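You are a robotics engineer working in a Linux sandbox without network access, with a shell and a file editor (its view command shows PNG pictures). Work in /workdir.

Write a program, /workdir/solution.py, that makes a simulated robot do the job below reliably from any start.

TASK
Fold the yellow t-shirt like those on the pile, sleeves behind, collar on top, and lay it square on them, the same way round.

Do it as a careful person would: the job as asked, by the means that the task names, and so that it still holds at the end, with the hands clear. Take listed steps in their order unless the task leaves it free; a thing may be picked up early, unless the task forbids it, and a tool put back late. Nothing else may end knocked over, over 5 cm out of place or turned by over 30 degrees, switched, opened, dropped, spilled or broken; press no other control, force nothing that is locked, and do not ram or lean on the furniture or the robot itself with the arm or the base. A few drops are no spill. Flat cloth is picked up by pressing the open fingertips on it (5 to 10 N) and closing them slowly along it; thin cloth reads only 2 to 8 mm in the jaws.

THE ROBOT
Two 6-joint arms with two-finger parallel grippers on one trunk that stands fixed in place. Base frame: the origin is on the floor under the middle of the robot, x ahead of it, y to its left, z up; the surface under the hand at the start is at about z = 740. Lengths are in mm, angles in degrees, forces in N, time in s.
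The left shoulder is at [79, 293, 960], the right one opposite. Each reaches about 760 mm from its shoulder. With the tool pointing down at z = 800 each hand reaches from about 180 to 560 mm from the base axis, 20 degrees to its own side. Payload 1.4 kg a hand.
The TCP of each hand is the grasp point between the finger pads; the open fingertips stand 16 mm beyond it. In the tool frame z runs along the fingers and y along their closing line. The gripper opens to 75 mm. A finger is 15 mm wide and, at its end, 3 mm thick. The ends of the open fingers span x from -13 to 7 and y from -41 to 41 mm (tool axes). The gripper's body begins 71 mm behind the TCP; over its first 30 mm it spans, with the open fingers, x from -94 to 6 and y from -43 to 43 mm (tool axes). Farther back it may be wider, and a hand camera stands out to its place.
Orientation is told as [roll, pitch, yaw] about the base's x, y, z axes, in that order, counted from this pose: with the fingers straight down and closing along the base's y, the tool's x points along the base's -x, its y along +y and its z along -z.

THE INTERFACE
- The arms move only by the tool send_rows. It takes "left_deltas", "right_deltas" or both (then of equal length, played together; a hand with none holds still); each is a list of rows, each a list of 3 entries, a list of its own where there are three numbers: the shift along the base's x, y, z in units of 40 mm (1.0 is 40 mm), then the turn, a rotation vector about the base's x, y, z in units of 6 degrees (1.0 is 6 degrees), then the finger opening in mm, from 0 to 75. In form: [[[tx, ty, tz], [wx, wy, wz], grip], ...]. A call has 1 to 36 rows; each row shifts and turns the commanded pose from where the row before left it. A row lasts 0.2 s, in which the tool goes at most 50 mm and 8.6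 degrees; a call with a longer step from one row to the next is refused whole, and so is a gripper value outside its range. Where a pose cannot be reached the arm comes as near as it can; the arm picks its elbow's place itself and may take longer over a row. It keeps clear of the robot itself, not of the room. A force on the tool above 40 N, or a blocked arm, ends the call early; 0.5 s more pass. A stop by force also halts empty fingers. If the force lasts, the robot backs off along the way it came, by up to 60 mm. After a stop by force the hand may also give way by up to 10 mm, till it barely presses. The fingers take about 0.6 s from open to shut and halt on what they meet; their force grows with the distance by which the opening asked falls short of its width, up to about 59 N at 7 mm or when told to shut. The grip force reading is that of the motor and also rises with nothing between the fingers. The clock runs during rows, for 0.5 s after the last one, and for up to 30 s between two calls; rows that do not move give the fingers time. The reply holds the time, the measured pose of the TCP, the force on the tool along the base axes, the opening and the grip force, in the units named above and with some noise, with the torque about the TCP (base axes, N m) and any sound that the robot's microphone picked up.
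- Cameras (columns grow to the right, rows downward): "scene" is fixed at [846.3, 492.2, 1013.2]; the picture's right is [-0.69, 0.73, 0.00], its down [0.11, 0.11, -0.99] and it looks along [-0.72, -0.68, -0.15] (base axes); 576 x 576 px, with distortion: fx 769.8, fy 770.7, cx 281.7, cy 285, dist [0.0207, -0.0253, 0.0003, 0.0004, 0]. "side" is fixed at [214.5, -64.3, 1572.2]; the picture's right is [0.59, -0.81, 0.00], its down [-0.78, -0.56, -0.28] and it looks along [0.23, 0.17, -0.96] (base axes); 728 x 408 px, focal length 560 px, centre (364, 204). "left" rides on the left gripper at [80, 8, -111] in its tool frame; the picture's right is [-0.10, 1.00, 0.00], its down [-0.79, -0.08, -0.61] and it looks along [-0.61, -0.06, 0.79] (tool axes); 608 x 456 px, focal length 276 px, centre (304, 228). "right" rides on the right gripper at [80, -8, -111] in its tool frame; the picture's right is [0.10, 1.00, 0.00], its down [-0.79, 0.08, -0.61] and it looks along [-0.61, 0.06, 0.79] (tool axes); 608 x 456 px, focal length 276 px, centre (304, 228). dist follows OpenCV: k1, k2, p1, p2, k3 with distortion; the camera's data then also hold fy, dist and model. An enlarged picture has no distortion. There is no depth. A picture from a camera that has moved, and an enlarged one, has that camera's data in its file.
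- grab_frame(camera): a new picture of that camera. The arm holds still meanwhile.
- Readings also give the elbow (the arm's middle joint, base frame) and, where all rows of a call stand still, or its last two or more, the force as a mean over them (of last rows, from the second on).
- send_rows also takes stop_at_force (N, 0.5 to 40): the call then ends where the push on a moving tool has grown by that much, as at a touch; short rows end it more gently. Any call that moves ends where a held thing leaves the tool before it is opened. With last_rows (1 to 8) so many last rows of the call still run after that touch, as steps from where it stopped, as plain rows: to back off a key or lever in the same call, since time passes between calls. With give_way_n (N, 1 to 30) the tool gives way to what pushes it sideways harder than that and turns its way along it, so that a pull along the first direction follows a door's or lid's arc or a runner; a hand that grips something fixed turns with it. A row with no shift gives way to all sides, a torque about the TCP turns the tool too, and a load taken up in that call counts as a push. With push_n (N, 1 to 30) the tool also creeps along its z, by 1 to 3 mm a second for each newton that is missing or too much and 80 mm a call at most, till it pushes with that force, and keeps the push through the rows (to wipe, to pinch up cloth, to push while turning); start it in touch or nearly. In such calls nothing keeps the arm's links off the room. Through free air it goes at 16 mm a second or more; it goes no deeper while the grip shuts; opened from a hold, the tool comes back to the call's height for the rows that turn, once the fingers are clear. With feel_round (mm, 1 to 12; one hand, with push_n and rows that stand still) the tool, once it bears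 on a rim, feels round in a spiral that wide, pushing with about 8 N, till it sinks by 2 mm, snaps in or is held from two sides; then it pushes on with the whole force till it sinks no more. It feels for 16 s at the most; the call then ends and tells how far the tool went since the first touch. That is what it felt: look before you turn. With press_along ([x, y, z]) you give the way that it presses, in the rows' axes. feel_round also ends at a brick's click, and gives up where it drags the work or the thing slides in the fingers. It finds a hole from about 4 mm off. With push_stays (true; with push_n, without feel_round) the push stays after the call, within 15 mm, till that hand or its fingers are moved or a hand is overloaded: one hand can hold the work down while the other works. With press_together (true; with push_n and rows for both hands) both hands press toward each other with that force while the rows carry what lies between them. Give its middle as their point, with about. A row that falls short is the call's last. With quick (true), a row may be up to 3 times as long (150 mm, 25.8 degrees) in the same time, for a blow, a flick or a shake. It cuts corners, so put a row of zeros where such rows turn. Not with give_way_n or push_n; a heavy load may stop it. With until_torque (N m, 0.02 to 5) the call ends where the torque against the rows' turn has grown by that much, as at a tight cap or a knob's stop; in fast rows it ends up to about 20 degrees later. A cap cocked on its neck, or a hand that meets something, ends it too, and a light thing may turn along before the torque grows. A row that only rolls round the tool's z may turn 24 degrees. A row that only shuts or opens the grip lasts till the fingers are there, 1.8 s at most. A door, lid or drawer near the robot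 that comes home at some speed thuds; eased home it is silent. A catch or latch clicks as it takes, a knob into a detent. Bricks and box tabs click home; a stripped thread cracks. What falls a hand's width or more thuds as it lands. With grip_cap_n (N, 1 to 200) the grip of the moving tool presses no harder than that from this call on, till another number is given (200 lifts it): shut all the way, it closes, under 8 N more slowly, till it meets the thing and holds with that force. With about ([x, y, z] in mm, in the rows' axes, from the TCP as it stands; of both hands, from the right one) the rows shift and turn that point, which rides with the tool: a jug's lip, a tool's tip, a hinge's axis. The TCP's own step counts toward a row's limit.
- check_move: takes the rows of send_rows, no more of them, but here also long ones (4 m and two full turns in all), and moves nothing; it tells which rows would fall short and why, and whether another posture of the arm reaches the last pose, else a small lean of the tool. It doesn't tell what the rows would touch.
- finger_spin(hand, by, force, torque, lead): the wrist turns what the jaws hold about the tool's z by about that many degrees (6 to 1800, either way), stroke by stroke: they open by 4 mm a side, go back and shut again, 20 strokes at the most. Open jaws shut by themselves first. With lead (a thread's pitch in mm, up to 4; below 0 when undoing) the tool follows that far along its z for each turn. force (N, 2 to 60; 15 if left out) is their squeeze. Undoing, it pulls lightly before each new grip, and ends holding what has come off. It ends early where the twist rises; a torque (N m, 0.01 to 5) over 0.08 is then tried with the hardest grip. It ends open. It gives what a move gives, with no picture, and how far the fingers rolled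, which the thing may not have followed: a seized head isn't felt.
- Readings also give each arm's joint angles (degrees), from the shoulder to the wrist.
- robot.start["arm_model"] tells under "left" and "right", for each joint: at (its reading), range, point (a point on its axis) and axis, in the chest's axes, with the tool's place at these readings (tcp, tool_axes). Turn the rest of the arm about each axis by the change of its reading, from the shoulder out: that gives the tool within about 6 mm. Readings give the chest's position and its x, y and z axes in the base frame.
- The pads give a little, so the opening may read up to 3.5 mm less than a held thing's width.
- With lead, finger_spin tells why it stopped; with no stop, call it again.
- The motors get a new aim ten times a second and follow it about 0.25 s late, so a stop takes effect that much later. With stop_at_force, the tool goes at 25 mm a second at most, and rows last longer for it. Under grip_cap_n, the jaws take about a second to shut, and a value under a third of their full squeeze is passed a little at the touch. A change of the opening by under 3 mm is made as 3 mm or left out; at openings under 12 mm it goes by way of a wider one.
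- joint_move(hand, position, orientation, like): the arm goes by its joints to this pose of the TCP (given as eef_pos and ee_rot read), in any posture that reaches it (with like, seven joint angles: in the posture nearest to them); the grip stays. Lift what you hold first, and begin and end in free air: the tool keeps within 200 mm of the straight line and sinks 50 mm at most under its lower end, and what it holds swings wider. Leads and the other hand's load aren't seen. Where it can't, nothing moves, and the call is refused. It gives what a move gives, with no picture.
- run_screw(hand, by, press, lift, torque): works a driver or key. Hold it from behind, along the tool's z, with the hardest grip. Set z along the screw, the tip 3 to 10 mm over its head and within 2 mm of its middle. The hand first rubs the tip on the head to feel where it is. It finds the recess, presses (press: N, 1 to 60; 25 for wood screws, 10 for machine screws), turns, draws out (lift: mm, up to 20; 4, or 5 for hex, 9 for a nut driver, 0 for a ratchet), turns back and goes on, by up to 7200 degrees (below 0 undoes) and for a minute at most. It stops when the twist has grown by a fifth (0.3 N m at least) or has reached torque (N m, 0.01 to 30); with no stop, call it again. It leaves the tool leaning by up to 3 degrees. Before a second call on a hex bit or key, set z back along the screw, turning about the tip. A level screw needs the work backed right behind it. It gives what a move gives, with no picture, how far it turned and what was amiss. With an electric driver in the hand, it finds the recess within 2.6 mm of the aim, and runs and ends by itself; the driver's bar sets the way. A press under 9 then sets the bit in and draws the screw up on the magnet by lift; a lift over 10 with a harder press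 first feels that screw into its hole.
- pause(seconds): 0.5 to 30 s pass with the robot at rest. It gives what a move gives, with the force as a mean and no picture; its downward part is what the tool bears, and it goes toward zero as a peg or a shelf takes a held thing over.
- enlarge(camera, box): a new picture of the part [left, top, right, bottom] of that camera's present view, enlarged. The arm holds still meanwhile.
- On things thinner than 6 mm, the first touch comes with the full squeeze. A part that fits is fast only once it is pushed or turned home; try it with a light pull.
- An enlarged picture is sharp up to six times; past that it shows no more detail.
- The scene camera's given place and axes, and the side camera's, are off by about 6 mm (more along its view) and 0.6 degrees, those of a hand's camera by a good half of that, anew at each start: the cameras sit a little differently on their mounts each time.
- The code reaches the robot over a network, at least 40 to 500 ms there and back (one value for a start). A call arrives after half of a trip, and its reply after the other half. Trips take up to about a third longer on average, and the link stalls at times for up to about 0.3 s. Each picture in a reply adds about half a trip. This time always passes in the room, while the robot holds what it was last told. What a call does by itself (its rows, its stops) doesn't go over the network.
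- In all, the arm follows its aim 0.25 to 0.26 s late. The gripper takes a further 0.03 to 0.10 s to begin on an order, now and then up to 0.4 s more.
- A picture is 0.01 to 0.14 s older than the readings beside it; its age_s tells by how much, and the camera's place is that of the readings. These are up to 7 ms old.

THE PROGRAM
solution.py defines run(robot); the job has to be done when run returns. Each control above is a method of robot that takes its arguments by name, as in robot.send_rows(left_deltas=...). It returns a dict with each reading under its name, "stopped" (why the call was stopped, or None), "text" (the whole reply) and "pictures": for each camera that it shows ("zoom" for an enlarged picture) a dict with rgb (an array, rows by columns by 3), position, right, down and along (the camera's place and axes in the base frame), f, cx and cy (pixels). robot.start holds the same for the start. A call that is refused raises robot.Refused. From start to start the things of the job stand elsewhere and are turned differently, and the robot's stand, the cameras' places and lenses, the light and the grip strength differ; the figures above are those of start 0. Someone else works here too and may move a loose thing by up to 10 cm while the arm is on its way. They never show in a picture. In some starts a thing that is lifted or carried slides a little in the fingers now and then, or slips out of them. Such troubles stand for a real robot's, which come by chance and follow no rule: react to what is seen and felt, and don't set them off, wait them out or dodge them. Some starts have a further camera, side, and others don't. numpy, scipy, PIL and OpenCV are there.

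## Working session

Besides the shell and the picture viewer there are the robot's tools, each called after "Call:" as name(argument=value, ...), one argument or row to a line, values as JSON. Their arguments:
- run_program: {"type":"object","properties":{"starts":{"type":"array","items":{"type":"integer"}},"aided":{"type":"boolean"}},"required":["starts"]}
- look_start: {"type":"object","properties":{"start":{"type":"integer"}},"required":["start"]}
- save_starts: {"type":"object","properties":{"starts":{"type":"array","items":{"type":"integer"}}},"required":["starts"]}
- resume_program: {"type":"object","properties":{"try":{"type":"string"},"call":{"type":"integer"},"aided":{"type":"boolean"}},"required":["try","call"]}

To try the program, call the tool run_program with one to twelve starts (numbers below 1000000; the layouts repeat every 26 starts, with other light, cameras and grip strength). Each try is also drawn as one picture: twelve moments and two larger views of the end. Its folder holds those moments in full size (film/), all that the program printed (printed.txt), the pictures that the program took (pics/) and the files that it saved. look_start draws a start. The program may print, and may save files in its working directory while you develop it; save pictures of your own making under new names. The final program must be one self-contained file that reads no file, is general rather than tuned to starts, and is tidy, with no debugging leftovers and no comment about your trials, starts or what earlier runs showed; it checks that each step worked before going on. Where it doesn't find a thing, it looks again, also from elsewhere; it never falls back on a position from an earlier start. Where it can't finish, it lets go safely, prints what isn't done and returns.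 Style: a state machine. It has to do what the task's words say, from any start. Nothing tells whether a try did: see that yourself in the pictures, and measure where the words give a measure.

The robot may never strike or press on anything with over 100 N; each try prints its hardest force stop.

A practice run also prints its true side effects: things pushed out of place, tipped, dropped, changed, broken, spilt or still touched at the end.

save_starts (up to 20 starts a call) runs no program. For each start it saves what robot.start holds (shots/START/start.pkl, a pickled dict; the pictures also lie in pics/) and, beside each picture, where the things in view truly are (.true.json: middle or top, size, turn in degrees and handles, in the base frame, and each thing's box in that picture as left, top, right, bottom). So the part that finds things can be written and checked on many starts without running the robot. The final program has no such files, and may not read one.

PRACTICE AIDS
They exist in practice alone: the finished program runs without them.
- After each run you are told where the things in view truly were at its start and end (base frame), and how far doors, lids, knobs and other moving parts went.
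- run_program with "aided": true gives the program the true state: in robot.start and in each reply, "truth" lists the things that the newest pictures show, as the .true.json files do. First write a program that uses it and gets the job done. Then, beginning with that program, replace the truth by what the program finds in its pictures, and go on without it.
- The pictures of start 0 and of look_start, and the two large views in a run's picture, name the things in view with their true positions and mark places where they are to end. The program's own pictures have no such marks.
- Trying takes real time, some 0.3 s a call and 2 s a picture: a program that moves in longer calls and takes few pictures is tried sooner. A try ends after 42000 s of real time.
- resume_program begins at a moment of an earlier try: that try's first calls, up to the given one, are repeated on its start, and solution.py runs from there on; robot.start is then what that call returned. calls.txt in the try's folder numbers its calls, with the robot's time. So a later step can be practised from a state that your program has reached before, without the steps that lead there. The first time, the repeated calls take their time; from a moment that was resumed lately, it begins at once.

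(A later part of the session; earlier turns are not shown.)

```bash
cd /workdir && cat src/c_skills.py
```

```text
# ---------------------------------------------------------------- looking

def shoot(rig, arm):
    return View(rig, arm, rig.robot.grab_frame(camera=arm.name)["pictures"][arm.name])


def look(rig, *stations):
    views = []
    for station in stations:
        rig.travel(station)
        views += [shoot(rig, arm) for arm in station]
    return views


def mirrored(rig, tip, yaw=0.0, pitch=0.0, middle=0.0):
    """A pose for the left hand and its mirror image for the right, fingers shut."""
    return {arm: Pose((tip[0], middle + arm.side * tip[1], tip[2]), attitude(0, pitch, arm.side * yaw), 0)
            for arm in rig.arms}


def vantage(arm, target, yaw, distance):
    """A pose whose camera has the target in the part of its picture that the fingers leave free."""
    across = heading(bearing(target - arm.points[0]) + 90)
    for lean in sorted(range(-20, 55, 5), key=abs):
        axes = turn(across, -lean) @ attitude(0, 0, yaw)
        camera = target - distance * (turn(axes[:, 1], -20) @ axes[:, 2])
        pose = Pose(camera - axes @ CAMERA, axes, 0)
        if arm.solve(pose, arm.zero, margin=6) is not None:
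            return pose
    raise Trouble(f"the {arm.name} camera cannot be brought over {np.round(target)}")


def look_across(rig, middle):
    """Views of cloth in front of the robot, by both hands from its two sides."""
    x, y = np.clip(middle[:2], (340, -60), (445, 60))
    return look(rig, *[mirrored(rig, (x + step, 115, 935), -90, -18, y) for step in (-35, 35)])


def look_round(rig, arm, middle):
    """Views of a folded shirt by one hand, from above its two sides."""
    out = bearing(middle - arm.points[0])
    first = 1 if wrap(bearing(-arm.goal.axes[:, 0]) - out) > 0 else -1
    stations = [{arm: vantage(arm, middle + step * heading(out), out + 80 * side, 330)}
                for side, step in ((first, -35), (first, 35), (-first, 35), (-first, -35))]
    other = rig.other(arm)
    if np.linalg.norm(other.goal.tip - rig.rest(other).tip) > 20:
        rig.travel({other: rig.rest(other), **stations[0]})
    return look(rig, *stations)


# ---------------------------------------------------------------- handling cloth

FRONT = 204.0                                   # a low camera nearer than this meets the robot's mount
HOLDS = np.array([(45, 125), (45, -125), (365, 135), (365, -135)])      # places to press on a flat shirt
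HEM_CORNER, SLEEVE_END = (4, 171), (301, 239)   # where a flat shirt's side is pinched
FOLD = dict(slack=22, lead=0.15, rise=0.8, lift=8, hem_roll=45, hem_end=8, hem_wipe=0,
            sleeve_roll=0, sleeve_end=(16, 24), sleeve_wipe=38, haste=1.0)
COLLAR = dict(wide=70, round=60, end=26, roll=8, wipe=25, spare=0)
TWIRL = dict(force=3.0, play=4.5)
DRAG = dict(lean=45, under=20, press=1.5, low=22, beyond=0, at=0.47, early=0.45, away=0.4, hang=0,
            path=((0, 120), (70, 100)))


def touch(rig, poses, force):
    """Set the fingertips down on the poses from above and press with the force."""
    rig.go({arm: pose.but(22 * UP) for arm, pose in poses.items()})
    rig.settle(poses)
    rig.follow({arm: [pose.but(height * UP) for height in (18, 13, 9, 5, 2)]
                + [pose.but(press=share * force) for share in (0.2, 0.5, 0.8, 1)] for arm, pose in poses.items()})
    for _ in range(4):
        rise = {arm: arm.pose().tip[2] - arm.goal.tip[2] for arm in poses}
        off = [arm for arm in poses if abs(rise[arm]) > 1.5]
        if not off:
            return
        rig.follow({arm: [arm.goal.but(rise[arm] * UP)] for arm in off})


def press_along(rig, paths, force):
    """From above the paths' beginnings: press on the cloth, move it along them and lift off."""
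    touch(rig, {arm: path[0] for arm, path in paths.items()}, force)
    rig.follow({arm: [pose.but((arm.goal.tip[2] - path[0].tip[2]) * UP, press=force) for pose in path[1:]]
                for arm, path in paths.items()})
    rig.carry({arm: [arm.goal.but(height * UP, press=0) for height in (0, 8, 25, 55)] for arm in paths})


def hold_pairs(start, end):
    """Pairs of holds for sliding a flat shirt, those first that pull the cloth rather than push it."""
    grid = np.stack(np.meshgrid(np.arange(10, 440, 20.0), np.arange(-250, 251, 20.0)), -1).reshape(-1, 2)
    cloth = grid[[cv2.pointPolygonTest(np.float32(outline(PATTERN)), point, False) > 0 for point in grid.tolist()]]
    drag = start.local(end.point(*cloth.T)) - cloth
    drag /= np.linalg.norm(drag, axis=1)[:, None] + 1e-6
    centre = cloth.mean(0)
    load = np.r_[drag.mean(0), ((cloth - centre) * drag[:, ::-1]).mean(0) @ (1, -1)]

    def pushing(pair):
        a, b = pair - centre
        forces = np.linalg.lstsq([[1, 0, 1, 0], [0, 1, 0, 1], [-a[1], a[0], -b[1], b[0]]], load, rcond=None)[0]
        apart = (a - b) / np.linalg.norm(a - b)
        return min(sum(1.3 * np.linalg.norm(force) - force @ arm / np.linalg.norm(arm)
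                       for force, arm in ((forces[:2] + t * apart, a), (forces[2:] - t * apart, b)))
                   for t in np.linspace(-0.5, 1, 16))
    return sorted(HOLDS[[(0, 1), (2, 3), (2, 1), (0, 3), (2, 0), (1, 3)]], key=pushing)


def slide(rig, start, end, pairs):
    """Slide the shirt from one frame to another, each hand pressing on it, with the first pair in reach."""
    count = int(np.linalg.norm(start.point(*HOLDS.T) - end.point(*HOLDS.T), axis=1).max() / 12) + 2
    frames = [Frame(*(start.origin + t * (end.origin - start.origin))[:2], start.angle + t * wrap(end.angle - start.angle))
              for t in np.r_[0, ease(count)]]

    def path(arm, hold, other, yaw, lean):
        taut = 3 * (hold - other) / np.linalg.norm(hold - other)
        tips = [frame.point(*(hold + taut * min(1, k / 3)), CLOTH) for k, frame in enumerate(frames)]
        if hold[0] < PATTERN[1, 0]:
            axes = [attitude(0, -lean, -arm.side * yaw)] * len(tips)
        else:
            axes = arm.leans([tip + 60 * UP for tip in tips], bearing(tips[-1] - arm.points[0]))
        return [Pose(tip, tool, 0) for tip, tool in zip(tips, axes)]

    for left, right in pairs:
        for posture in ((80, 30), (80, 40), (0, -8), (45, 0)):
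            try:
                paths = {rig.left: path(rig.left, left, right, *posture), rig.right: path(rig.right, right, left, *posture)}
            except Trouble:
                continue
            above = {arm: poses[0].but(60 * UP) for arm, poses in paths.items()}
            if rig.allows({arm: [above[arm]] + [pose.but(-5 * UP, press=4) for pose in poses] + [poses[-1].but(50 * UP)]
                           for arm, poses in paths.items()}) and rig.tries(above):
                press_along(rig, paths, 4)
                return
    raise Trouble("the hands do not reach the shirt")


def shove(rig, arm, start, end, spin, z):
    """Move a folded shirt's middle from start to end and turn it, under the two open fingertips."""
    first, last = (bearing(point - arm.points[0]) for point in (start, end))
    count = int(max(abs(spin) / 6, np.linalg.norm(end - start) / 12)) + 2
    turned, shares = spin + np.clip(spin, -TWIRL["play"], TWIRL["play"]), np.r_[0, ease(count)]
    yaws = ((first + last - turned) / 2 if abs(spin) > 30 else last - turned) + shares * turned
    tips = [np.r_[(start + t * (end - start))[:2], z] for t in shares]
    path = [Pose(tip, tool, 75) for tip, tool in zip(tips, arm.leans(tips, yaws))]
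    rig.travel({arm: path[0].but(70 * UP)})
    press_along(rig, {arm: path}, TWIRL["force"])


def closing_line(pose, toward):
    """The direction along the jaws' closing line that points most nearly the given way."""
    return pose.axes[:, 1] * np.sign(pose.axes[:, 1] @ toward)


def astride(arm, edge, inward, opening=33):
    """Open jaws across a flat edge: one finger bears on the table just outside it, the other on the cloth."""
    tip = edge + heading(inward) * opening / 2
    axes = arm.leans([tip - 8 * UP, tip + 30 * UP] * 2, wrap(2 * (inward - 90)) / 2, -6)[1]
    return Pose(tip, turn(heading(inward + 90), -2.5) @ axes, opening)


def pinch(rig, grips):
    """Pinch up cloth, for {arm: (pose, inward)}: the inner finger stays and the outer one closes on it."""
    for attempt in range(3):
        touch(rig, {arm: pose.but(9 * attempt * heading(inward)) for arm, (pose, inward) in grips.items()}, 6)
        rig.follow({arm: [arm.goal.but(t * pose.grip / 2 * closing_line(pose, heading(inward)), grip=(1 - t) * pose.grip)
                          for t in np.arange(1, 9) / 8] for arm, (pose, inward) in grips.items()})
        grips = {arm: grip for arm, grip in grips.items() if not arm.holds()}
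        if not grips:
            return
        rig.follow({arm: [arm.goal.but(height * UP, grip=pose.grip, press=0) for height in (3, 6, 15, 22)]
                    for arm, (pose, _) in grips.items()})
    raise Trouble("the fingers do not get hold of the cloth")


def letting_go(pose, toward, wipe):
    """Open the jaws in a direction, wipe the pinched curl flat that way, and draw the hand back."""
    line = closing_line(pose, toward)
    path = [pose.but(k / 2 * line * (1, 1, 0) + abs(k / 2 * line[2]) * UP, grip=k, press=0) for k in (12, 18, 24)]
    level = line * (1, 1, 0) / np.linalg.norm(line[:2])
    path += [path[-1].but(t * wipe * level) for t in (0.2, 0.4, 0.6, 0.8, 1.0)]
    return path + [path[-1].but(k * (0.6 * UP - 0.5 * pose.axes[:, 2])) for k in (10, 28, 50)]


def carry_over(rig, paths, toward, wipes):
    """Carry pinched cloth along the paths and let go. If a hand loses it, the other lays it back."""
    try:
        rig.follow(paths)
    except Trouble:
        holding = [arm for arm in paths if arm.holds()]
        if holding:
            reached = min(np.argmin([np.linalg.norm(pose.tip - arm.goal.tip) for pose in paths[arm]]) for arm in holding)
            rig.follow({arm: [pose.but(8 * UP) for pose in path[reached::-1]] for arm, path in paths.items()})
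            rig.carry({arm: letting_go(arm.goal, -toward, 20) for arm in paths})
        raise
    rig.carry({arm: letting_go(arm.goal, toward, wipes[arm]) for arm in paths})


def take_side(rig, arm, frame, side, edge, pattern):
    """Pinch the shirt's side at edge, a (u, distance from the middle). Gives the frame as this hand finds it.

    With a pattern, the shirt is flat here and the hand's camera checks its place from close by."""
    point = frame.point(edge[0], side * edge[1], CLOTH)
    for inward in frame.angle - side * np.array([59, 52, 44, 34, 24]):
        pose = astride(arm, point, inward)
        if (pose.tip + pose.axes @ CAMERA)[0] > FRONT:
            break
    above, other = pose.but(55 * UP, grip=0), rig.other(arm)
    rig.travel({arm: above} if other.holds() else {arm: above, other: Pose((400, other.side * 330, 900), attitude(), 0)})
    shift = np.zeros(3)
    if pattern is not None:
        found, _, share = fit_shirt([shoot(rig, arm)], frame, pattern, False)
        if share < 0.08:
            raise Trouble("the shirt is no longer where it was")
        shift = found.point(edge[0], side * edge[1], CLOTH) - point
    pinch(rig, {arm: (pose.but(shift), inward)})
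    return Frame(*(frame.origin + shift)[:2], frame.angle)


def flap_path(arm, frame, side, line, yaw, rolls, height, haste):
    """The arc on which a hand lays the cloth that it holds over a line, given as a distance from the middle.

    With haste above 1 the hand turns to its last yaw early, which keeps it farther from the other hand."""
    u, v = frame.local(arm.goal.tip) * (1, side)
    flap, shares = max(v - line, 15), ease(16)
    along, up = np.cos(np.pi * shares), np.sin(np.pi * shares)
    across = v + flap * (along - 1 - FOLD["lead"] * up) + FOLD["slack"] * shares
    heights = arm.goal.tip[2] + (FOLD["rise"] * flap + FOLD["lift"]) * up + height * shares
    tips = [frame.point(u, side * offset, z) for offset, z in zip(across, heights)]
    first = bearing(turn(frame.u, -side * rolls[0]) @ arm.goal.axes[:, 1]) - 90
    axes = arm.leans(tips, first + np.minimum(haste * shares, 1) * wrap(frame.angle - side * yaw - first))
    return arm.within_reach([Pose(tip, turn(frame.u, side * np.interp(t, (0, 1), rolls)) @ tool, 0)
                             for t, tip, tool in zip(shares, tips, axes)])


def fold_side(rig, frame, side, hem, sleeve, lines, layer, pattern=None):
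    """Fold one side in, by its hem, its sleeve or both; lines are the fold's distances from the middle there."""
    across, beside = (rig.right, rig.left) if side > 0 else (rig.left, rig.right)
    flaps, wipes = {}, {across: FOLD["hem_wipe"], beside: FOLD["sleeve_wipe"]}
    if hem is not None:
        found = take_side(rig, across, frame, side, hem, pattern)
        rig.go({across: across.goal.but(3 * UP, press=0, axes=turn(frame.u, side * 25) @ across.goal.axes)})
        flaps[across] = found, side, lines[0], 10, (25, FOLD["hem_roll"]), FOLD["hem_end"] - 3
    if sleeve is not None:
        found = take_side(rig, beside, frame, side, sleeve, pattern)
        flaps[beside] = found, side, lines[1], 30, (0, FOLD["sleeve_roll"]), FOLD["sleeve_end"][layer]
    for haste in FOLD["haste"] * np.array([1, 1.6, 2.6]):
        paths = {arm: flap_path(arm, *flap, haste) for arm, flap in flaps.items()}
        if rig.allows({arm: [pose.but((arm is across) * 8 * frame.u) for pose in path] for arm, path in paths.items()}):
            break
    carry_over(rig, paths, -side * frame.v, wipes)
    rig.carry(rig.route({arm: arm.goal.but(arm.side * 70 * frame.v + 20 * UP) for arm in paths}))


def fold_collar(rig, strip, length):
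    """Take the strip by its shoulders and lay them toward the hem, so that it ends as long as asked."""
    frame, grips, paths = strip.frame, {}, {}
    for arm in rig.arms:
        v = strip.neck / 2 + arm.side * COLLAR["wide"]
        edge = frame.point(np.median(strip.patch.ends(v - 7, v + 7)[:, 2]), v, CLOTH)
        inward = frame.angle - arm.side * 135
        grips[arm] = astride(arm, edge - 5 * heading(inward), inward), inward
    rig.travel({arm: pose.but(45 * UP) for arm, (pose, _) in grips.items()})
    pinch(rig, grips)
    foot = strip.length - 13 - 2 * length + COLLAR["spare"]     # where the falling leg of the path meets the table
    for roll in range(COLLAR["roll"], -21, -7):
        for arm in rig.arms:
            (first, v), paths[arm] = frame.local(arm.goal.tip), []
            last = Pose(0, turn(frame.v, -roll) @ attitude(0, -27, frame.angle - arm.side * 80), 0)
            half = (first - foot) / 2
            for t in ease(22):
                u = first + t * (foot + COLLAR["end"] - first)
                height = np.hypot(half, COLLAR["round"]) - np.hypot(u - foot - half, COLLAR["round"])
                tip = frame.point(u, v + arm.side * min(8 * t, 2), arm.goal.tip[2] + height)
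                paths[arm].append(Pose(tip, arm.goal.toward(last, t).axes, 0))
            paths[arm] = arm.within_reach(paths[arm])
        if rig.allows({arm: path + letting_go(path[-1], -frame.u, COLLAR["wipe"]) for arm, path in paths.items()}):
            break
    carry_over(rig, paths, -frame.u, dict.fromkeys(rig.arms, COLLAR["wipe"]))


def beside_edge(arm, edge, inward, opening):
    """Leaning, open jaws whose lower finger stands on the table just outside an edge."""
    way, out = heading(inward), bearing(edge - arm.points[0])
    tilt = turn(heading(inward + 90), -DRAG["lean"])
    for pitch in range(0, 50, 10):
        axes = tilt @ attitude(0, -pitch, out + wrap(2 * (inward - 90 - out)) / 2)
        pose = Pose(edge - 14 * way + 2 * UP + tilt @ way * opening / 2, axes, opening)
        if all(arm.solve(pose.but(shift), arm.zero) is not None for shift in (70 * UP, 35 * way - 8 * UP)):
            break
    return pose


def scoop(rig, arm, pose, way):
    """Slip the lower finger along the table under the edge of a folded shirt and shut the jaws on all its layers."""
    touch(rig, {arm: pose}, 2)
    rig.follow({arm: [arm.goal.but(t * (14 + DRAG["under"]) * way, press=DRAG["press"]) for t in ease(7)]})
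    rig.follow({arm: [arm.goal.but(4 * t * UP, grip=(1 - t) * pose.grip, press=0) for t in np.arange(1, 7) / 6]})
    if not arm.holds() or arm.gap < 4.5:
        raise Trouble("the jaws do not hold all layers of the shirt")


def draw_onto(rig, arm, package, pile, top):
    """Take the folded shirt by the side next to the pile, draw it up over the pile and lay it down."""
    side, along = arm.side, DRAG["at"] * package.length
    column, inward = 2 if side > 0 else 1, package.frame.angle - side * 90
    edge = np.median(package.patch.sides(along - 15, along + 15)[:, column])
    pose = beside_edge(arm, package.frame.point(along, edge), inward, 55)
    rig.travel({arm: pose.but(70 * UP, grip=0)})
    close = Patch([shoot(rig, arm)], package.frame, (along, 0), TABLE + 6, ((-80, 300), (-220, 220)))
    shift = np.median(close.sides(along - 15, along + 15)[:, column]) - edge
    scoop(rig, arm, pose, heading(inward))
    start, spin = arm.goal, wrap(pile.frame.angle - package.frame.angle)
    held = abs(package.frame.local(arm.pose().tip)[1])
    along = package.frame.local(arm.pose().tip)[0] + (pile.length - package.length) / 2
    draw_onto.note = shift, held, along

    def station(tip, share, upright=0):
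        return {arm: Pose(tip, turn(pile.frame.u, side * upright) @ turn(UP, share * spin) @ start.axes, 0)}
    tips = [pile.frame.point(along, side * (across - pile.width / 2), top + height) for across, height in DRAG["path"]]
    lifted = np.r_[(start.tip + DRAG["early"] * (tips[0] - start.tip))[:2], tips[0][2] - 15]
    stations = [station(lifted, 0.5, DRAG["hang"])] + [station(tip, 1, DRAG["hang"] * (1 - k / len(tips))) for k, tip in enumerate(tips)]
    stations.append(station(pile.frame.point(along, side * (held + DRAG["beyond"]), top + DRAG["low"]), 1))
    rig.carry(rig.route(*stations, speed=16))
    upper = closing_line(arm.goal, UP - 0.3 * side * pile.frame.v)
    back = DRAG["away"] * side * pile.frame.v - arm.goal.axes[:, 2]
    path = [arm.goal.but(k / 2 * upper[2] * UP, grip=k) for k in (14, 22, 30)]
    path += [path[-1].but(k * back / np.linalg.norm(back)) for k in (8, 18, 30, 45)]
    rig.carry({arm: path + [path[-1].but(k * UP) for k in (15, 30)]})
```

```bash
cd /workdir && cat src/d_job.py
```

```text
# ---------------------------------------------------------------- the job

PACKAGE = TABLE + 12                            # height of a folded shirt's outline
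TWIRL_REACH = 440.0                             # an upright hand turns freely within this radius
STAGE = 285.0                                   # the folded shirt waits this far beside the pile
MOST_VISITS, MOST_TROUBLES = 8, 3               # of one state
SIDES = dict(hem=9, sleeve=14, follow=0.5, draw=45)


class Job:
    """The state machine. Each state looks or acts and returns the next one; None ends the job."""

    def __init__(self, robot):
        self.rig = Rig(robot)
        self.visits, self.troubles = Counter(), Counter()
        self.frame = self.pattern = None        # the shirt while it lies open
        self.pile = self.top = self.arm = None  # the pile, its height and the arm next to it
        self.sides = []                         # the sides that are still to be folded in
        self.strip = self.package = None        # the shirt with its sides in, and fully folded
        self.middle = self.angle = None         # where the folded shirt is expected
        self.views = []
        self.undone = "the shirt is not folded"

    def run(self):
        state = self.find_shirt
        while state is not None:
            name = state.__name__
            self.visits[name] += 1
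            try:
                if self.visits[name] > MOST_VISITS:
                    raise Trouble("it does not get better")
                state = state()
            except (Trouble, self.rig.robot.Refused) as trouble:
                print(f"Trouble in {name}: {trouble}")
                self.troubles[name] += 1
                self.rig.withdraw()
                state = self.second_look(state) if self.troubles[name] < MOST_TROUBLES else None
        print(f"Not done: {self.undone}." if self.undone else "The shirt lies folded on the pile.")

    def second_look(self, state):
        """The state to go on with after trouble: the one that looks at what the troubled one works on."""
        return {self.centre_shirt: self.check_flat, self.fold_side: self.check_side, self.draw_in: self.check_strip,
                self.fold_collar: self.check_strip, self.line_up: self.check_package,
                self.lay_on: self.check_package}.get(state, state)

    def find_shirt(self):
        """Find the open shirt, and calibrate the arms and their cameras on its outline."""
        rig, wider = self.rig, 35 * self.troubles["find_shirt"]
        self.views = look(rig, *[mirrored(rig, (x, y + wider, z), yaw, pitch) for x, y, z, yaw, pitch in (
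            (330, 165, 975, 0, 0), (400, 210, 955, -75, 0), (500, 170, 915, -30, -10),
            (330, 150, 885, 30, 0), (270, 150, 865, 0, 0))])
        frame, likeness = match_pattern(Plan(self.views))
        if likeness < 0.55:
            raise Trouble("no open shirt is in sight")
        self.frame, self.pattern, share = fit_shirt(self.views, frame, PATTERN, True)
        for arm in rig.arms:
            arm.goal = arm.pose().but(grip=0)
        if share < 0.6:
            raise Trouble("the shirt's outline does not show")
        return self.find_pile if self.pile is None else self.centre_shirt

    def find_pile(self):
        """Find the pile in the views so far, or else by looking outward on both sides."""
        near = None if self.troubles["find_pile"] else find_pile(self.views)
        if near is None:
            self.views = look(self.rig, *[
                {arm: vantage(arm, np.array([x, arm.side * y, TABLE + 60]), arm.side * yaw, 330) for arm in self.rig.arms}
                for x, y, yaw in ((450, 400, 0), (400, 580, 45), (560, 560, 45))])
            near = find_pile(self.views)
        if near is None:
            raise Trouble("no pile is in sight")
        self.arm = self.rig.left if near[1] > 0 else self.rig.right
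        self.measure_pile(near)
        self.sides = [self.arm.side, -self.arm.side]
        self.rig.travel({self.arm: self.rig.rest(self.arm)})
        return self.centre_shirt

    def measure_pile(self, near):
        views = look_round(self.rig, self.arm, np.r_[near[:2], TABLE + 62])
        mark = find_print(views, np.r_[near[:2], TABLE + 62])
        if mark is None:
            raise Trouble("the top of the pile does not show")
        pile = measure_folded(views, mark, mark[2] - 5)
        if pile.likeness < 0:
            raise Trouble("the collar on the pile does not show")
        self.pile, self.top = pile, mark[2]

    def centre_shirt(self):
        """Slide the shirt to where both hands reach its sides, with its sleeve clear of the pile."""
        side = self.arm.side
        crowded = abs(self.pile.middle()[1]) < 350
        wanted = Frame(286, -8 * side, -7 * side) if crowded else Frame(280, -12 * side, 0)
        along, across = np.abs(wanted.local(self.frame.origin))
        if along < 16 and across < 28 and abs(wrap(self.frame.angle - wanted.angle)) < 6 or self.visits["centre_shirt"] > 3:
            return self.fold_side
        slide(self.rig, self.frame, wanted, hold_pairs(self.frame, wanted))
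        self.frame = wanted
        return self.check_flat

    def check_flat(self):
        views = look_across(self.rig, self.frame.point(220, 0))
        self.frame, _, share = fit_shirt(views, match_pattern(Plan(views))[0], self.pattern, False)
        return self.centre_shirt if share > 0.5 else self.find_shirt

    def fold_lines(self, side):
        """The fold's distances from the middle at the hem and at the sleeve, for the width of the pile."""
        half = np.full(2, self.pile.width / 2)
        if side != self.arm.side:
            patch = Patch(self.views, self.frame, (200, 0))
            folded = [np.median(np.abs(patch.sides(*zone)[:, 1 if side > 0 else 2])) for zone in ((15, 90), (290, 370))]
            half -= SIDES["follow"] * np.clip(folded - half, -20, 20)
        return half + (SIDES["hem"], SIDES["sleeve"])

    def fold_side(self):
        side = self.sides[0]
        fold_side(self.rig, self.frame, side, HEM_CORNER, SLEEVE_END, self.fold_lines(side), 2 - len(self.sides), self.pattern)
        return self.check_side

    def check_side(self):
        """Look at the side in hand: fold it again if it is flat, tuck in what sticks out, or go on."""
        side, layer = self.sides[0], 2 - len(self.sides)
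        self.views = look_across(self.rig, self.frame.point(220, 0))
        frame, _, share = fit_shirt(self.views, self.frame, self.pattern, False)
        if share > 0.3:
            self.frame = frame
        elif layer == 0:
            return self.find_shirt
        u, right, left = Patch(self.views, self.frame, (200, 0)).sides(8, 420).T
        out = left if side > 0 else -right
        if out[u < 60].max(initial=0) > PATTERN[0, 1] - 12 and out.max() > PATTERN[3, 1] - 25:
            return self.fold_side
        loose = []
        for zone in (u < 150, u > 200):
            farthest = out[zone].max(initial=0)
            places = u[zone & (out > farthest - 8)]
            loose.append((places[len(places) // 4], farthest + 3) if farthest > self.pile.width / 2 + 32 else None)
        if any(loose) and self.visits["tuck", side] < 2:
            self.visits["tuck", side] += 1
            fold_side(self.rig, self.frame, side, *loose, self.fold_lines(side), 1)
            return self.check_side
        self.sides.pop(0)
        if self.sides:
            return self.fold_side
        self.strip = Folded(self.views, self.frame.point(220, 0), self.frame.angle, CLOTH, 300)
        return self.draw_in

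    def draw_in(self):
        """Draw the strip nearer, so that the hands reach its shoulders."""
        frame = self.strip.frame
        wanted = Frame(280 - SIDES["draw"], np.clip(frame.origin[1], -15, 15), np.clip(frame.angle, -4, 4))
        slide(self.rig, frame, wanted, [np.array([(60, 60), (60, -60)])])
        self.frame = wanted
        return self.check_strip

    def check_strip(self):
        self.views = look_across(self.rig, self.frame.point(220, 0))
        self.strip = Folded(self.views, self.frame.point(220, 0), self.frame.angle, CLOTH, 300)
        if self.strip.length < 1.5 * self.pile.length:
            self.middle, self.angle = self.frame.point(self.pile.length / 2 - 15, 0), self.frame.angle + 180
            return self.check_package
        self.frame = self.strip.frame
        return self.fold_collar

    def fold_collar(self):
        fold_collar(self.rig, self.strip, self.pile.length + 3)
        self.middle, self.angle = self.frame.point(self.pile.length / 2 - 15, 0), self.frame.angle + 180
        return self.check_package

    def check_package(self):
        """Measure the folded shirt; if it is still a strip, go back to that."""
        middle = np.r_[self.middle[:2], PACKAGE + 12]
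        self.package = measure_folded(look_round(self.rig, self.arm, middle), middle, PACKAGE, self.angle)
        if self.package.length > 1.5 * self.pile.length:
            return self.check_strip
        self.middle, self.angle = self.package.middle(), self.package.frame.angle
        self.undone = "the folded shirt is not on the pile"
        return self.line_up

    def stage(self):
        """The place beside the pile from which the folded shirt is drawn onto it."""
        place = self.pile.frame.point(self.pile.length / 2, -self.arm.side * STAGE)
        return place + max(295 - place[0], 0) * self.pile.frame.u

    def line_up(self):
        """Turn the folded shirt the same way round as the pile and bring it beside it."""
        arm, place = self.arm, self.stage()
        spin = wrap(self.pile.frame.angle - self.angle)
        along, across = np.abs(self.pile.frame.local(place) - self.pile.frame.local(self.middle))
        patience = 1 + 0.5 * max(self.visits["line_up"] - 3, 0)
        if abs(spin) < 9 * patience and along < 25 * patience and across < 28 * patience:
            return self.check_pile
        if abs(spin) > 30:
            offset = (place - arm.points[0]) * (1, 1, 0)
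            place = place - offset * max(1 - TWIRL_REACH / np.linalg.norm(offset), 0)
            swing = bearing(offset) - bearing(self.middle - arm.points[0])
            spin = swing + wrap(spin - swing)
        shove(self.rig, arm, self.middle, place, spin, TABLE + 8)
        self.middle, self.angle = place, self.pile.frame.angle
        return self.check_package

    def check_pile(self):
        """Make sure that the pile is still where it was."""
        before = self.pile
        self.measure_pile(before.middle())
        moved = np.linalg.norm(self.pile.middle() - before.middle()) > 12 or abs(self.pile.frame.angle - before.frame.angle) > 5
        return self.check_package if moved else self.lay_on

    def lay_on(self):
        draw_onto(self.rig, self.arm, self.package, self.pile, self.top)
        self.undone = "the folded shirt does not lie square on the pile"
        return self.inspect

    def inspect(self):
        """Compare the outline of pile and shirt with that of the pile, and push the shirt square if need be."""
        pile, middle = self.pile, np.r_[self.pile.middle()[:2], self.top + 22]
        views = look_round(self.rig, self.arm, middle)
        patch = Patch(views, pile.frame, (110, 0), self.top + 8, ((-120, 340), (-220, 220)))
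        right, left = np.median(patch.sides(20, pile.length - 45)[:, 1:], 0) * (-1, 1) - pile.width / 2
        near, far = -np.median(patch.ends(-60, 60)[:, 1]), patch.collar()[0] - pile.length
        self.overhang = np.array([near, far, right, left])
        offset = np.maximum([far, left], 0) - np.maximum([near, right], 0)
        if np.abs(offset).max() > 12 and self.visits["inspect"] < 3:
            shift = 0.8 * (offset[0] * pile.frame.u + offset[1] * pile.frame.v)
            shove(self.rig, self.arm, middle + shift, middle, 0, self.top + 8)
            return self.inspect
        if self.overhang.max() < 25:
            self.undone = None
        return self.finish

    def finish(self):
        self.rig.travel({arm: self.rig.rest(arm) for arm in self.rig.arms})


def run(robot):
    Job(robot).run()
```

```bash
cd /workdir && cat src/b_vision.py
```

```text
# ---------------------------------------------------------------- seeing

CLOTH = TABLE + 3                               # height of the flat shirt's outline
# Half of a t-shirt's outline as (along from the hem, across from the middle): hem corner,
# armpit, lower and upper end of the sleeve, shoulder, collar. It is fitted to what is seen.
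PATTERN = np.array([(0, 166.5), (262, 167), (246.5, 204.5), (341, 264), (405.5, 152), (441, 62)])
# The top edge from the middle outward, as (across, along from the collar's tips).
COLLAR_LINE = np.array([(0, -12), (25, -10), (38, -5), (51, 0), (62, -7), (152, -43)])
HAND_MASK = np.array([(304, 178), (326, 188), (345, 235), (404, 290), (412, 322), (492, 332), (500, 456),
                      (108, 456), (116, 332), (196, 322), (204, 290), (263, 235), (282, 188)])
ERROR_SPREAD = np.array([1.5, 1.5, 1.5, 3, 3, 3] + [0.4] * 3 + [3] * 3 + [6] * 3)


def yellowness(rgb):
    image = cv2.GaussianBlur(rgb, (0, 0), 0.8).astype(np.float32)
    return (np.minimum(image[..., 0], 1.25 * image[..., 1]) - image[..., 2]) / (image.max(2) + 25)


def sample(image, pixels, outside=0.0):
    pixels = np.asarray(pixels, np.float32) - 0.5
    return cv2.remap(image, pixels[..., 0], pixels[..., 1], cv2.INTER_LINEAR, borderValue=outside)


class View:
    """A picture from a hand's camera, with its place corrected by the arm's calibration."""

    def __init__(self, rig, arm, picture):
        self.arm, self.q, self.rgb = arm, arm.q.copy(), picture["rgb"]
        self.focal, self.centre = picture["f"], np.array([picture["cx"], picture["cy"]])
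        tcp, tool, _, _ = arm.chain(self.q)
        self.mount_place = tool.T @ (np.array(picture["position"]) - tcp)
        self.mount_axes = tool.T @ np.array([picture["right"], picture["down"], picture["along"]]).T
        self.yellow = yellowness(self.rgb)
        self.locate()
        self.clear = self.unhidden(rig.other(arm))

    def placed(self, errors):
        tcp, tool, _, _ = self.arm.true_chain(self.q, errors)
        return tcp + tool @ (self.mount_place + errors[9:12]), tool @ from_rotvec(errors[6:9]) @ self.mount_axes

    def locate(self):
        self.place, self.axes = self.placed(self.arm.errors)

    def project(self, points, placed=None):
        place, axes = placed or (self.place, self.axes)
        local = (points - place) @ axes
        return self.centre + self.focal * local[..., :2] / np.maximum(local[..., 2:], 1.0)

    def rays(self, pixels):
        flat = (np.asarray(pixels, float) - self.centre) / self.focal
        return np.concatenate([flat, np.ones_like(flat[..., :1])], -1) @ self.axes.T

    def ground(self, pixels, z):
        rays = self.rays(pixels)
        return self.place + rays * (z - self.place[2]) / np.minimum(rays[..., 2:], -1e-3)

    def unhidden(self, other):
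        """1 where neither the camera's own shut hand nor the other arm is in the way."""
        clear = np.ones(self.yellow.shape, np.uint8)
        cv2.fillPoly(clear, [HAND_MASK], 0)
        tcp, tool, joints, _ = other.true_chain(other.q)
        body = tcp + tool @ (-44, 0, -85)
        limbs = [(tcp + tool @ TIP, body, 14, 66), (body, joints[4], 66, 50), (joints[4], joints[3], 50, 50),
                 (body, tcp + tool @ (85, 0, -111), 22, 28), (joints[3], joints[2], 48, 52)]
        rays = self.rays(np.stack(np.meshgrid(np.arange(2, clear.shape[1], 4), np.arange(2, clear.shape[0], 4)), -1))
        rays /= np.linalg.norm(rays, axis=-1, keepdims=True)
        free = np.ones(rays.shape[:2], bool)
        for start, end, first, last in limbs:
            for t in np.linspace(0, 1, 9):
                offset = start + t * (end - start) - self.place
                free &= offset @ offset - np.maximum(rays @ offset, 0) ** 2 > (first + t * (last - first)) ** 2
        return clear * cv2.resize(free.astype(np.float32), clear.shape[::-1], interpolation=cv2.INTER_NEAREST)

    def edges(self, points, normals, reach):
        """Where the cloth ends near the points, along their outward normals.

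        Gives the indices of the points with a clear edge, the edges' pixels and their normals."""
        pixels = self.project(points)
        along = self.project(points + np.cross(UP, normals)) - pixels
        along /= np.linalg.norm(along, axis=1)[:, None] + 1e-9
        across = np.c_[-along[:, 1], along[:, 0]]
        scale = ((self.project(points + normals) - pixels) * across).sum(1)
        across *= np.sign(scale)[:, None]
        width = np.clip(np.abs(scale) * reach, 2, 60)
        steps = np.arange(-int(width.max()) - 3, int(width.max()) + 3.1, 0.5)
        lines = pixels[:, None] + across[:, None] * steps[None, :, None]
        yellow, clear = sample(self.yellow, lines), sample(self.clear, lines)
        drop = (yellow[:, :-12] - yellow[:, 12:]) * (np.minimum(clear[:, :-12], clear[:, 12:]) > 0.99)
        drop *= np.abs(steps[6:-6]) <= width[:, None]
        best = drop.argmax(1)
        found = np.flatnonzero((drop.max(1) > 0.22) & ((points - self.place) @ self.axes[:, 2] > 30))
        offsets = []
        for i in found:
            ramp = yellow[i, best[i]:best[i] + 13]
            middle = (ramp[0] + ramp[-1]) / 2
            k = np.argmax(ramp < middle)
            offsets.append(steps[best[i] + k - 1] + 0.5 * (ramp[k - 1] - middle) / (ramp[k - 1] - ramp[k]))
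        return found, pixels[found] + across[found] * np.array(offsets)[:, None], across[found]


class Plan:
    """The views merged into one picture of a level plane, seen from above."""
    CELL, X0, Y0, SHAPE = 2.5, 80.0, -820.0, (340, 580)

    def __init__(self, views, z=CLOTH):
        rows, columns = np.indices(self.SHAPE)
        self.points = np.stack([self.X0 + rows * self.CELL, self.Y0 + columns * self.CELL, np.full(self.SHAPE, z)], -1)
        total, cloth = np.zeros(self.SHAPE), np.zeros(self.SHAPE)
        for view in views:
            pixels, offset = view.project(self.points), self.points - view.place
            weight = sample(view.clear, pixels) * (offset @ view.axes[:, 2] > 30)
            weight = weight * (offset[..., 2] ** 2 / (offset ** 2).sum(-1)) ** 2
            total += weight
            cloth += weight * np.clip((sample(view.yellow, pixels) - 0.2) / 0.2, 0, 1)
        self.seen = total > 0.01
        self.cloth = cloth / np.maximum(total, 1e-6) * self.seen


def outline(pattern):
    """The closed outline of a shirt, in its own (u, v)."""
    return np.r_[pattern, pattern[::-1] * (1, -1)]


def outline_samples(pattern):
    """Points along the shirt's straight edges and their outward normals, in (u, v)."""
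    def edges(corners):
        return list(zip(corners, np.roll(corners, -1, 0)))
    points, normals = [], []
    for (a, b), (nominal_a, nominal_b) in zip(edges(outline(pattern)), edges(outline(PATTERN))):
        length = np.linalg.norm(nominal_b - nominal_a)
        if min(nominal_a[0], nominal_b[0]) < PATTERN[-1, 0]:
            t = np.arange(7, length - 6, 7) / length
            points.append(a + t[:, None] * (b - a))
            normals.append(np.tile((b - a)[::-1] * (-1, 1) / np.linalg.norm(b - a), (len(t), 1)))
    return np.concatenate(points), np.concatenate(normals)


def match_pattern(plan):
    """The frame in which a flat shirt best covers the cloth seen, and how well (1 is exact)."""
    signed = cv2.resize(((2 * plan.cloth - 1) * plan.seen).astype(np.float32), None, fx=0.5, fy=0.5,
                        interpolation=cv2.INTER_AREA)
    cell, half, best = 2 * plan.CELL, 80, (-np.inf, None)
    for angle in range(-180, 180, 4):
        corners = Frame(0, 0, angle).point(*(outline(PATTERN) - (220, 0)).T)
        body = np.zeros((2 * half + 1, 2 * half + 1), np.uint8)
        cv2.fillPoly(body, [np.round(corners[:, 1::-1] / cell + half).astype(np.int32)], 1)
        kernel = 2.0 * body - cv2.dilate(body, np.ones((13, 13), np.uint8))
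        score = cv2.filter2D(signed, -1, kernel.astype(np.float32), borderType=cv2.BORDER_CONSTANT)
        row, column = np.unravel_index(score.argmax(), score.shape)
        if score[row, column] / np.abs(kernel).sum() > best[0]:
            middle = np.array([plan.X0 + row * cell, plan.Y0 + column * cell]) - 220 * heading(angle)[:2]
            best = score[row, column] / np.abs(kernel).sum(), Frame(*middle, angle)
    return best[1], best[0]


def fit_shirt(views, frame, pattern, calibrate):
    """Fit the flat shirt's frame to the views; with calibrate, also its pattern and the arms' errors.

    Gives the frame, the pattern and the share of the outline that was found where it should be."""
    arms = list(dict.fromkeys(view.arm for view in views)) if calibrate else []
    state = np.r_[frame.origin[:2], frame.angle, np.zeros(11 * calibrate), *[arm.errors for arm in arms]]
    spread = np.r_[np.full(11 * calibrate, 1.5), np.tile(ERROR_SPREAD, len(arms))]

    def unpack(state):
        shape = PATTERN + np.r_[0, state[3:14]].reshape(-1, 2) if calibrate else pattern
        errors = {arm: state[14 + 15 * k:29 + 15 * k] for k, arm in enumerate(arms)}
        return Frame(*state[:3]), shape, errors

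    def misses(state, matches):
        frame, shape, errors = unpack(state)
        points = frame.point(*outline_samples(shape)[0].T, CLOTH)
        parts = [((view.project(points[found], view.placed(errors[view.arm]) if calibrate else None) - pixels)
                  * across).sum(1) for view, (found, pixels, across) in zip(views, matches)]
        return np.concatenate(parts)

    for reach in (50, 35, 20, 10, 6) if calibrate else (25, 12, 6):
        frame, shape, _ = unpack(state)
        points, normals = outline_samples(shape)
        matches = [view.edges(frame.point(*points.T, CLOTH), frame.point(*normals.T, 0) - frame.origin, reach)
                   for view in views]
        if sum(len(found) for found, _, _ in matches) < 20:
            return frame, shape, 0.0
        for _ in range(2):
            miss = misses(state, matches)
            jacobian = np.array([(misses(state + 0.01 * unit, matches) - miss) / 0.01 for unit in np.eye(len(state))]).T
            weight = 0.25 / (1 + (miss / (0.25 * reach)) ** 2)
            prior = np.r_[0.01, 0.01, 0.25, spread ** -2.0]
            state = state - np.linalg.solve(jacobian.T @ (jacobian * weight[:, None]) + np.diag(prior),
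                                            jacobian.T @ (weight * miss) + prior * np.r_[0, 0, 0, state[3:]])
        for arm, errors in unpack(state)[2].items():
            arm.errors = errors
        for view in views:
            view.locate()
    frame, shape, _ = unpack(state)
    agreeing = np.concatenate([found for found, _, _ in matches])[np.abs(misses(state, matches)) < 3]
    return frame, shape, len(set(agreeing.tolist())) / len(points)


class Patch:
    """The footprint of a piece of cloth in a frame: what no view shows to be bare."""
    CELL = 2.0

    def __init__(self, views, frame, inside, z=CLOTH, span=((-100, 540), (-320, 320))):
        self.frame = frame
        self.us, self.vs = (np.arange(low, high + 1, self.CELL) for low, high in span)
        points = frame.point(*np.meshgrid(self.us, self.vs, indexing="ij"), z)
        cloth, bare = np.zeros((2,) + points.shape[:2], bool)
        for view in views:
            pixels = view.project(points)
            seen = (sample(view.clear, pixels) > 0.99) & ((points - view.place) @ view.axes[:, 2] > 30)
            yellow = sample(view.yellow, pixels) > 0.3
            cloth |= seen & yellow
            bare |= seen & ~yellow
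        self.bare = bare
        solid = cv2.morphologyEx((cloth & ~bare).astype(np.uint8), cv2.MORPH_OPEN, np.ones((3, 3), np.uint8))
        seed = (inside[1] - self.vs[0]) / self.CELL, (inside[0] - self.us[0]) / self.CELL
        contours = [c for c in cv2.findContours(solid, cv2.RETR_EXTERNAL, cv2.CHAIN_APPROX_NONE)[0]
                    if cv2.contourArea(c) > 1500]
        if not contours:
            raise Trouble("the shirt is not where it should be")
        contour = max(contours, key=lambda c: cv2.pointPolygonTest(c, seed, True))
        self.mask = cv2.drawContours(np.zeros_like(solid), [contour], 0, 1, -1).astype(bool)

    def sides(self, first, last):
        """Rows of u, right edge and left edge, for u from first to last."""
        rows = np.flatnonzero((self.us >= first) & (self.us <= last) & self.mask.any(1))
        mask = self.mask[rows]
        return np.c_[self.us[rows], self.vs[mask.argmax(1)] - 1, self.vs[::-1][mask[:, ::-1].argmax(1)] + 1]

    def ends(self, first, last):
        """Rows of v, near edge and far edge, for v from first to last."""
        columns = np.flatnonzero((self.vs >= first) & (self.vs <= last) & self.mask.any(0))
        mask = self.mask[:, columns]
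        return np.c_[self.vs[columns], self.us[mask.argmax(0)] - 1, self.us[::-1][mask[::-1].argmax(0)] + 1]

    def box(self):
        """The middle of the smallest rectangle round the footprint, and the heading of one of its sides."""
        rows, columns = np.nonzero(self.mask)
        middle, _, angle = cv2.minAreaRect(np.float32(np.c_[self.us[rows], self.vs[columns]]))
        return self.frame.point(*middle), self.frame.angle + angle

    def collar(self):
        """The far end taken as a collar: u of its tips, v of its middle, and its likeness.

        The likeness is by how much a collar fits the end better than a straight edge does."""
        def misfit(v, end):
            line = np.polyfit(v, end, 1)
            return np.abs(end - np.polyval(line, v)).mean(), line[1]
        far = np.median(self.ends(-np.inf, np.inf)[:, 2])
        middle = np.median(self.sides(far - 90, far - 40)[:, 1:].mean(1))
        fits = []
        for centre in middle + np.arange(-25, 26):
            v, _, end = self.ends(centre - 74, centre + 74).T
            if len(v) > 60:
                miss, tips = misfit(v - centre, end - np.interp(np.abs(v - centre), *COLLAR_LINE.T))
                fits.append((miss, tips, centre, misfit(v - centre, end)[0] - miss))
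        return min(fits)[1:] if fits else (far, middle, -np.inf)


class Folded:
    """A shirt folded to an oblong. Its frame is at the middle of the near end and heads for the far one."""

    def __init__(self, views, middle, angle, z, half_length=200):
        span = (-half_length, half_length), (-220, 220)
        for _ in range(2):
            patch = Patch(views, Frame(*middle[:2], angle), (0, 0), z, span)
            near, far = np.median(patch.ends(-np.inf, np.inf)[:, 1:], 0)
            if far - near < 110:
                raise Trouble("the shirt does not look folded")
            u, right, left = patch.sides(near + 20, far - 35).T
            slope, offset = np.polyfit(u, (right + left) / 2, 1)
            v, end, _ = patch.ends(offset + slope * near - 60, offset + slope * near + 60).T
            share = 150.0 ** 2 / (150.0 ** 2 + (far - near) ** 2)       # a short oblong also goes by its end
            middle = patch.frame.point((near + far) / 2, offset + slope * (near + far) / 2)
            angle += np.degrees(np.arctan((1 - share) * slope - share * np.polyfit(v, end, 1)[0]))
        self.frame = Frame(*(middle + (np.median(end) - (near + far) / 2) * heading(angle))[:2], wrap(angle))
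        self.patch = Patch(views, self.frame, (100, 0), z, ((-60, 2 * half_length), span[1]))
        self.length, self.neck, self.likeness = self.patch.collar()
        self.width = float(np.median(left - right))

    def middle(self):
        return self.frame.point(self.length / 2, 0)


def find_print(views, near):
    """Where the print on a shirt's front is, near a point; None unless two views show all of it."""
    steps = np.arange(-150, 151, 1.5)
    points = Frame(*near[:2], 0).point(*np.meshgrid(steps, steps, indexing="ij"), near[2])
    crossings, places = [], []
    for view in views:
        pixels = view.project(points)
        rgb, clear = sample(view.rgb, pixels).astype(float), sample(view.clear, pixels) > 0.99
        blue = clear & (rgb[..., 2] - rgb[..., 0] > 0.1 * (rgb.max(2) + 25))
        for contour in cv2.findContours(blue.astype(np.uint8), cv2.RETR_EXTERNAL, cv2.CHAIN_APPROX_NONE)[0]:
            disc = cv2.drawContours(np.zeros(blue.shape, np.uint8), [cv2.convexHull(contour)], 0, 1, -1)
            rim = cv2.dilate(disc, np.ones((9, 9), np.uint8)) > disc
            if disc.sum() > 800 and clear[rim].mean() > 0.97 and (sample(view.yellow, pixels)[rim] > 0.3).mean() > 0.3:
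                ray = points[disc > 0].mean(0) - view.place
                crossings.append(np.eye(3) - np.outer(ray, ray) / (ray @ ray))
                places.append(view.place)
    if len(places) < 2:
        return None
    return np.linalg.solve(sum(crossings), sum(crossing @ place for crossing, place in zip(crossings, places)))


def find_pile(views):
    """About where the pile is, from the cloth round its print; None if no view shows it."""
    plan = Plan(views, TABLE + 55)
    radius = np.hypot(*(np.indices((61, 61)) - 30)) * plan.CELL
    ring, disc = (np.float32(part) / part.sum() for part in ((radius > 42) & (radius < 72), radius < 26))
    score = np.minimum(cv2.filter2D(np.float32(plan.cloth), -1, ring),
                       cv2.filter2D(np.float32(plan.seen * (1 - plan.cloth)), -1, disc))
    return plan.points[np.unravel_index(score.argmax(), score.shape)] if score.max() > 0.72 else None


def measure_folded(views, near, z, expected=None):
    """The folded shirt near a point. Its collar tells its heading; one that is expected is favoured."""
    middle, angle = Patch(views, Frame(*near[:2], 0), (0, 0), z, ((-200, 200),) * 2).box()
    turns = [Folded(views, middle, angle + quarter, z) for quarter in (0, 90, 180, 270)]
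    doubts = [0 if expected is None else abs(wrap(folded.frame.angle - expected)) / 30 for folded in turns]
    return turns[np.argmax([folded.likeness + (folded.length - folded.width) / 30 for folded in turns] - np.array(doubts))]
```

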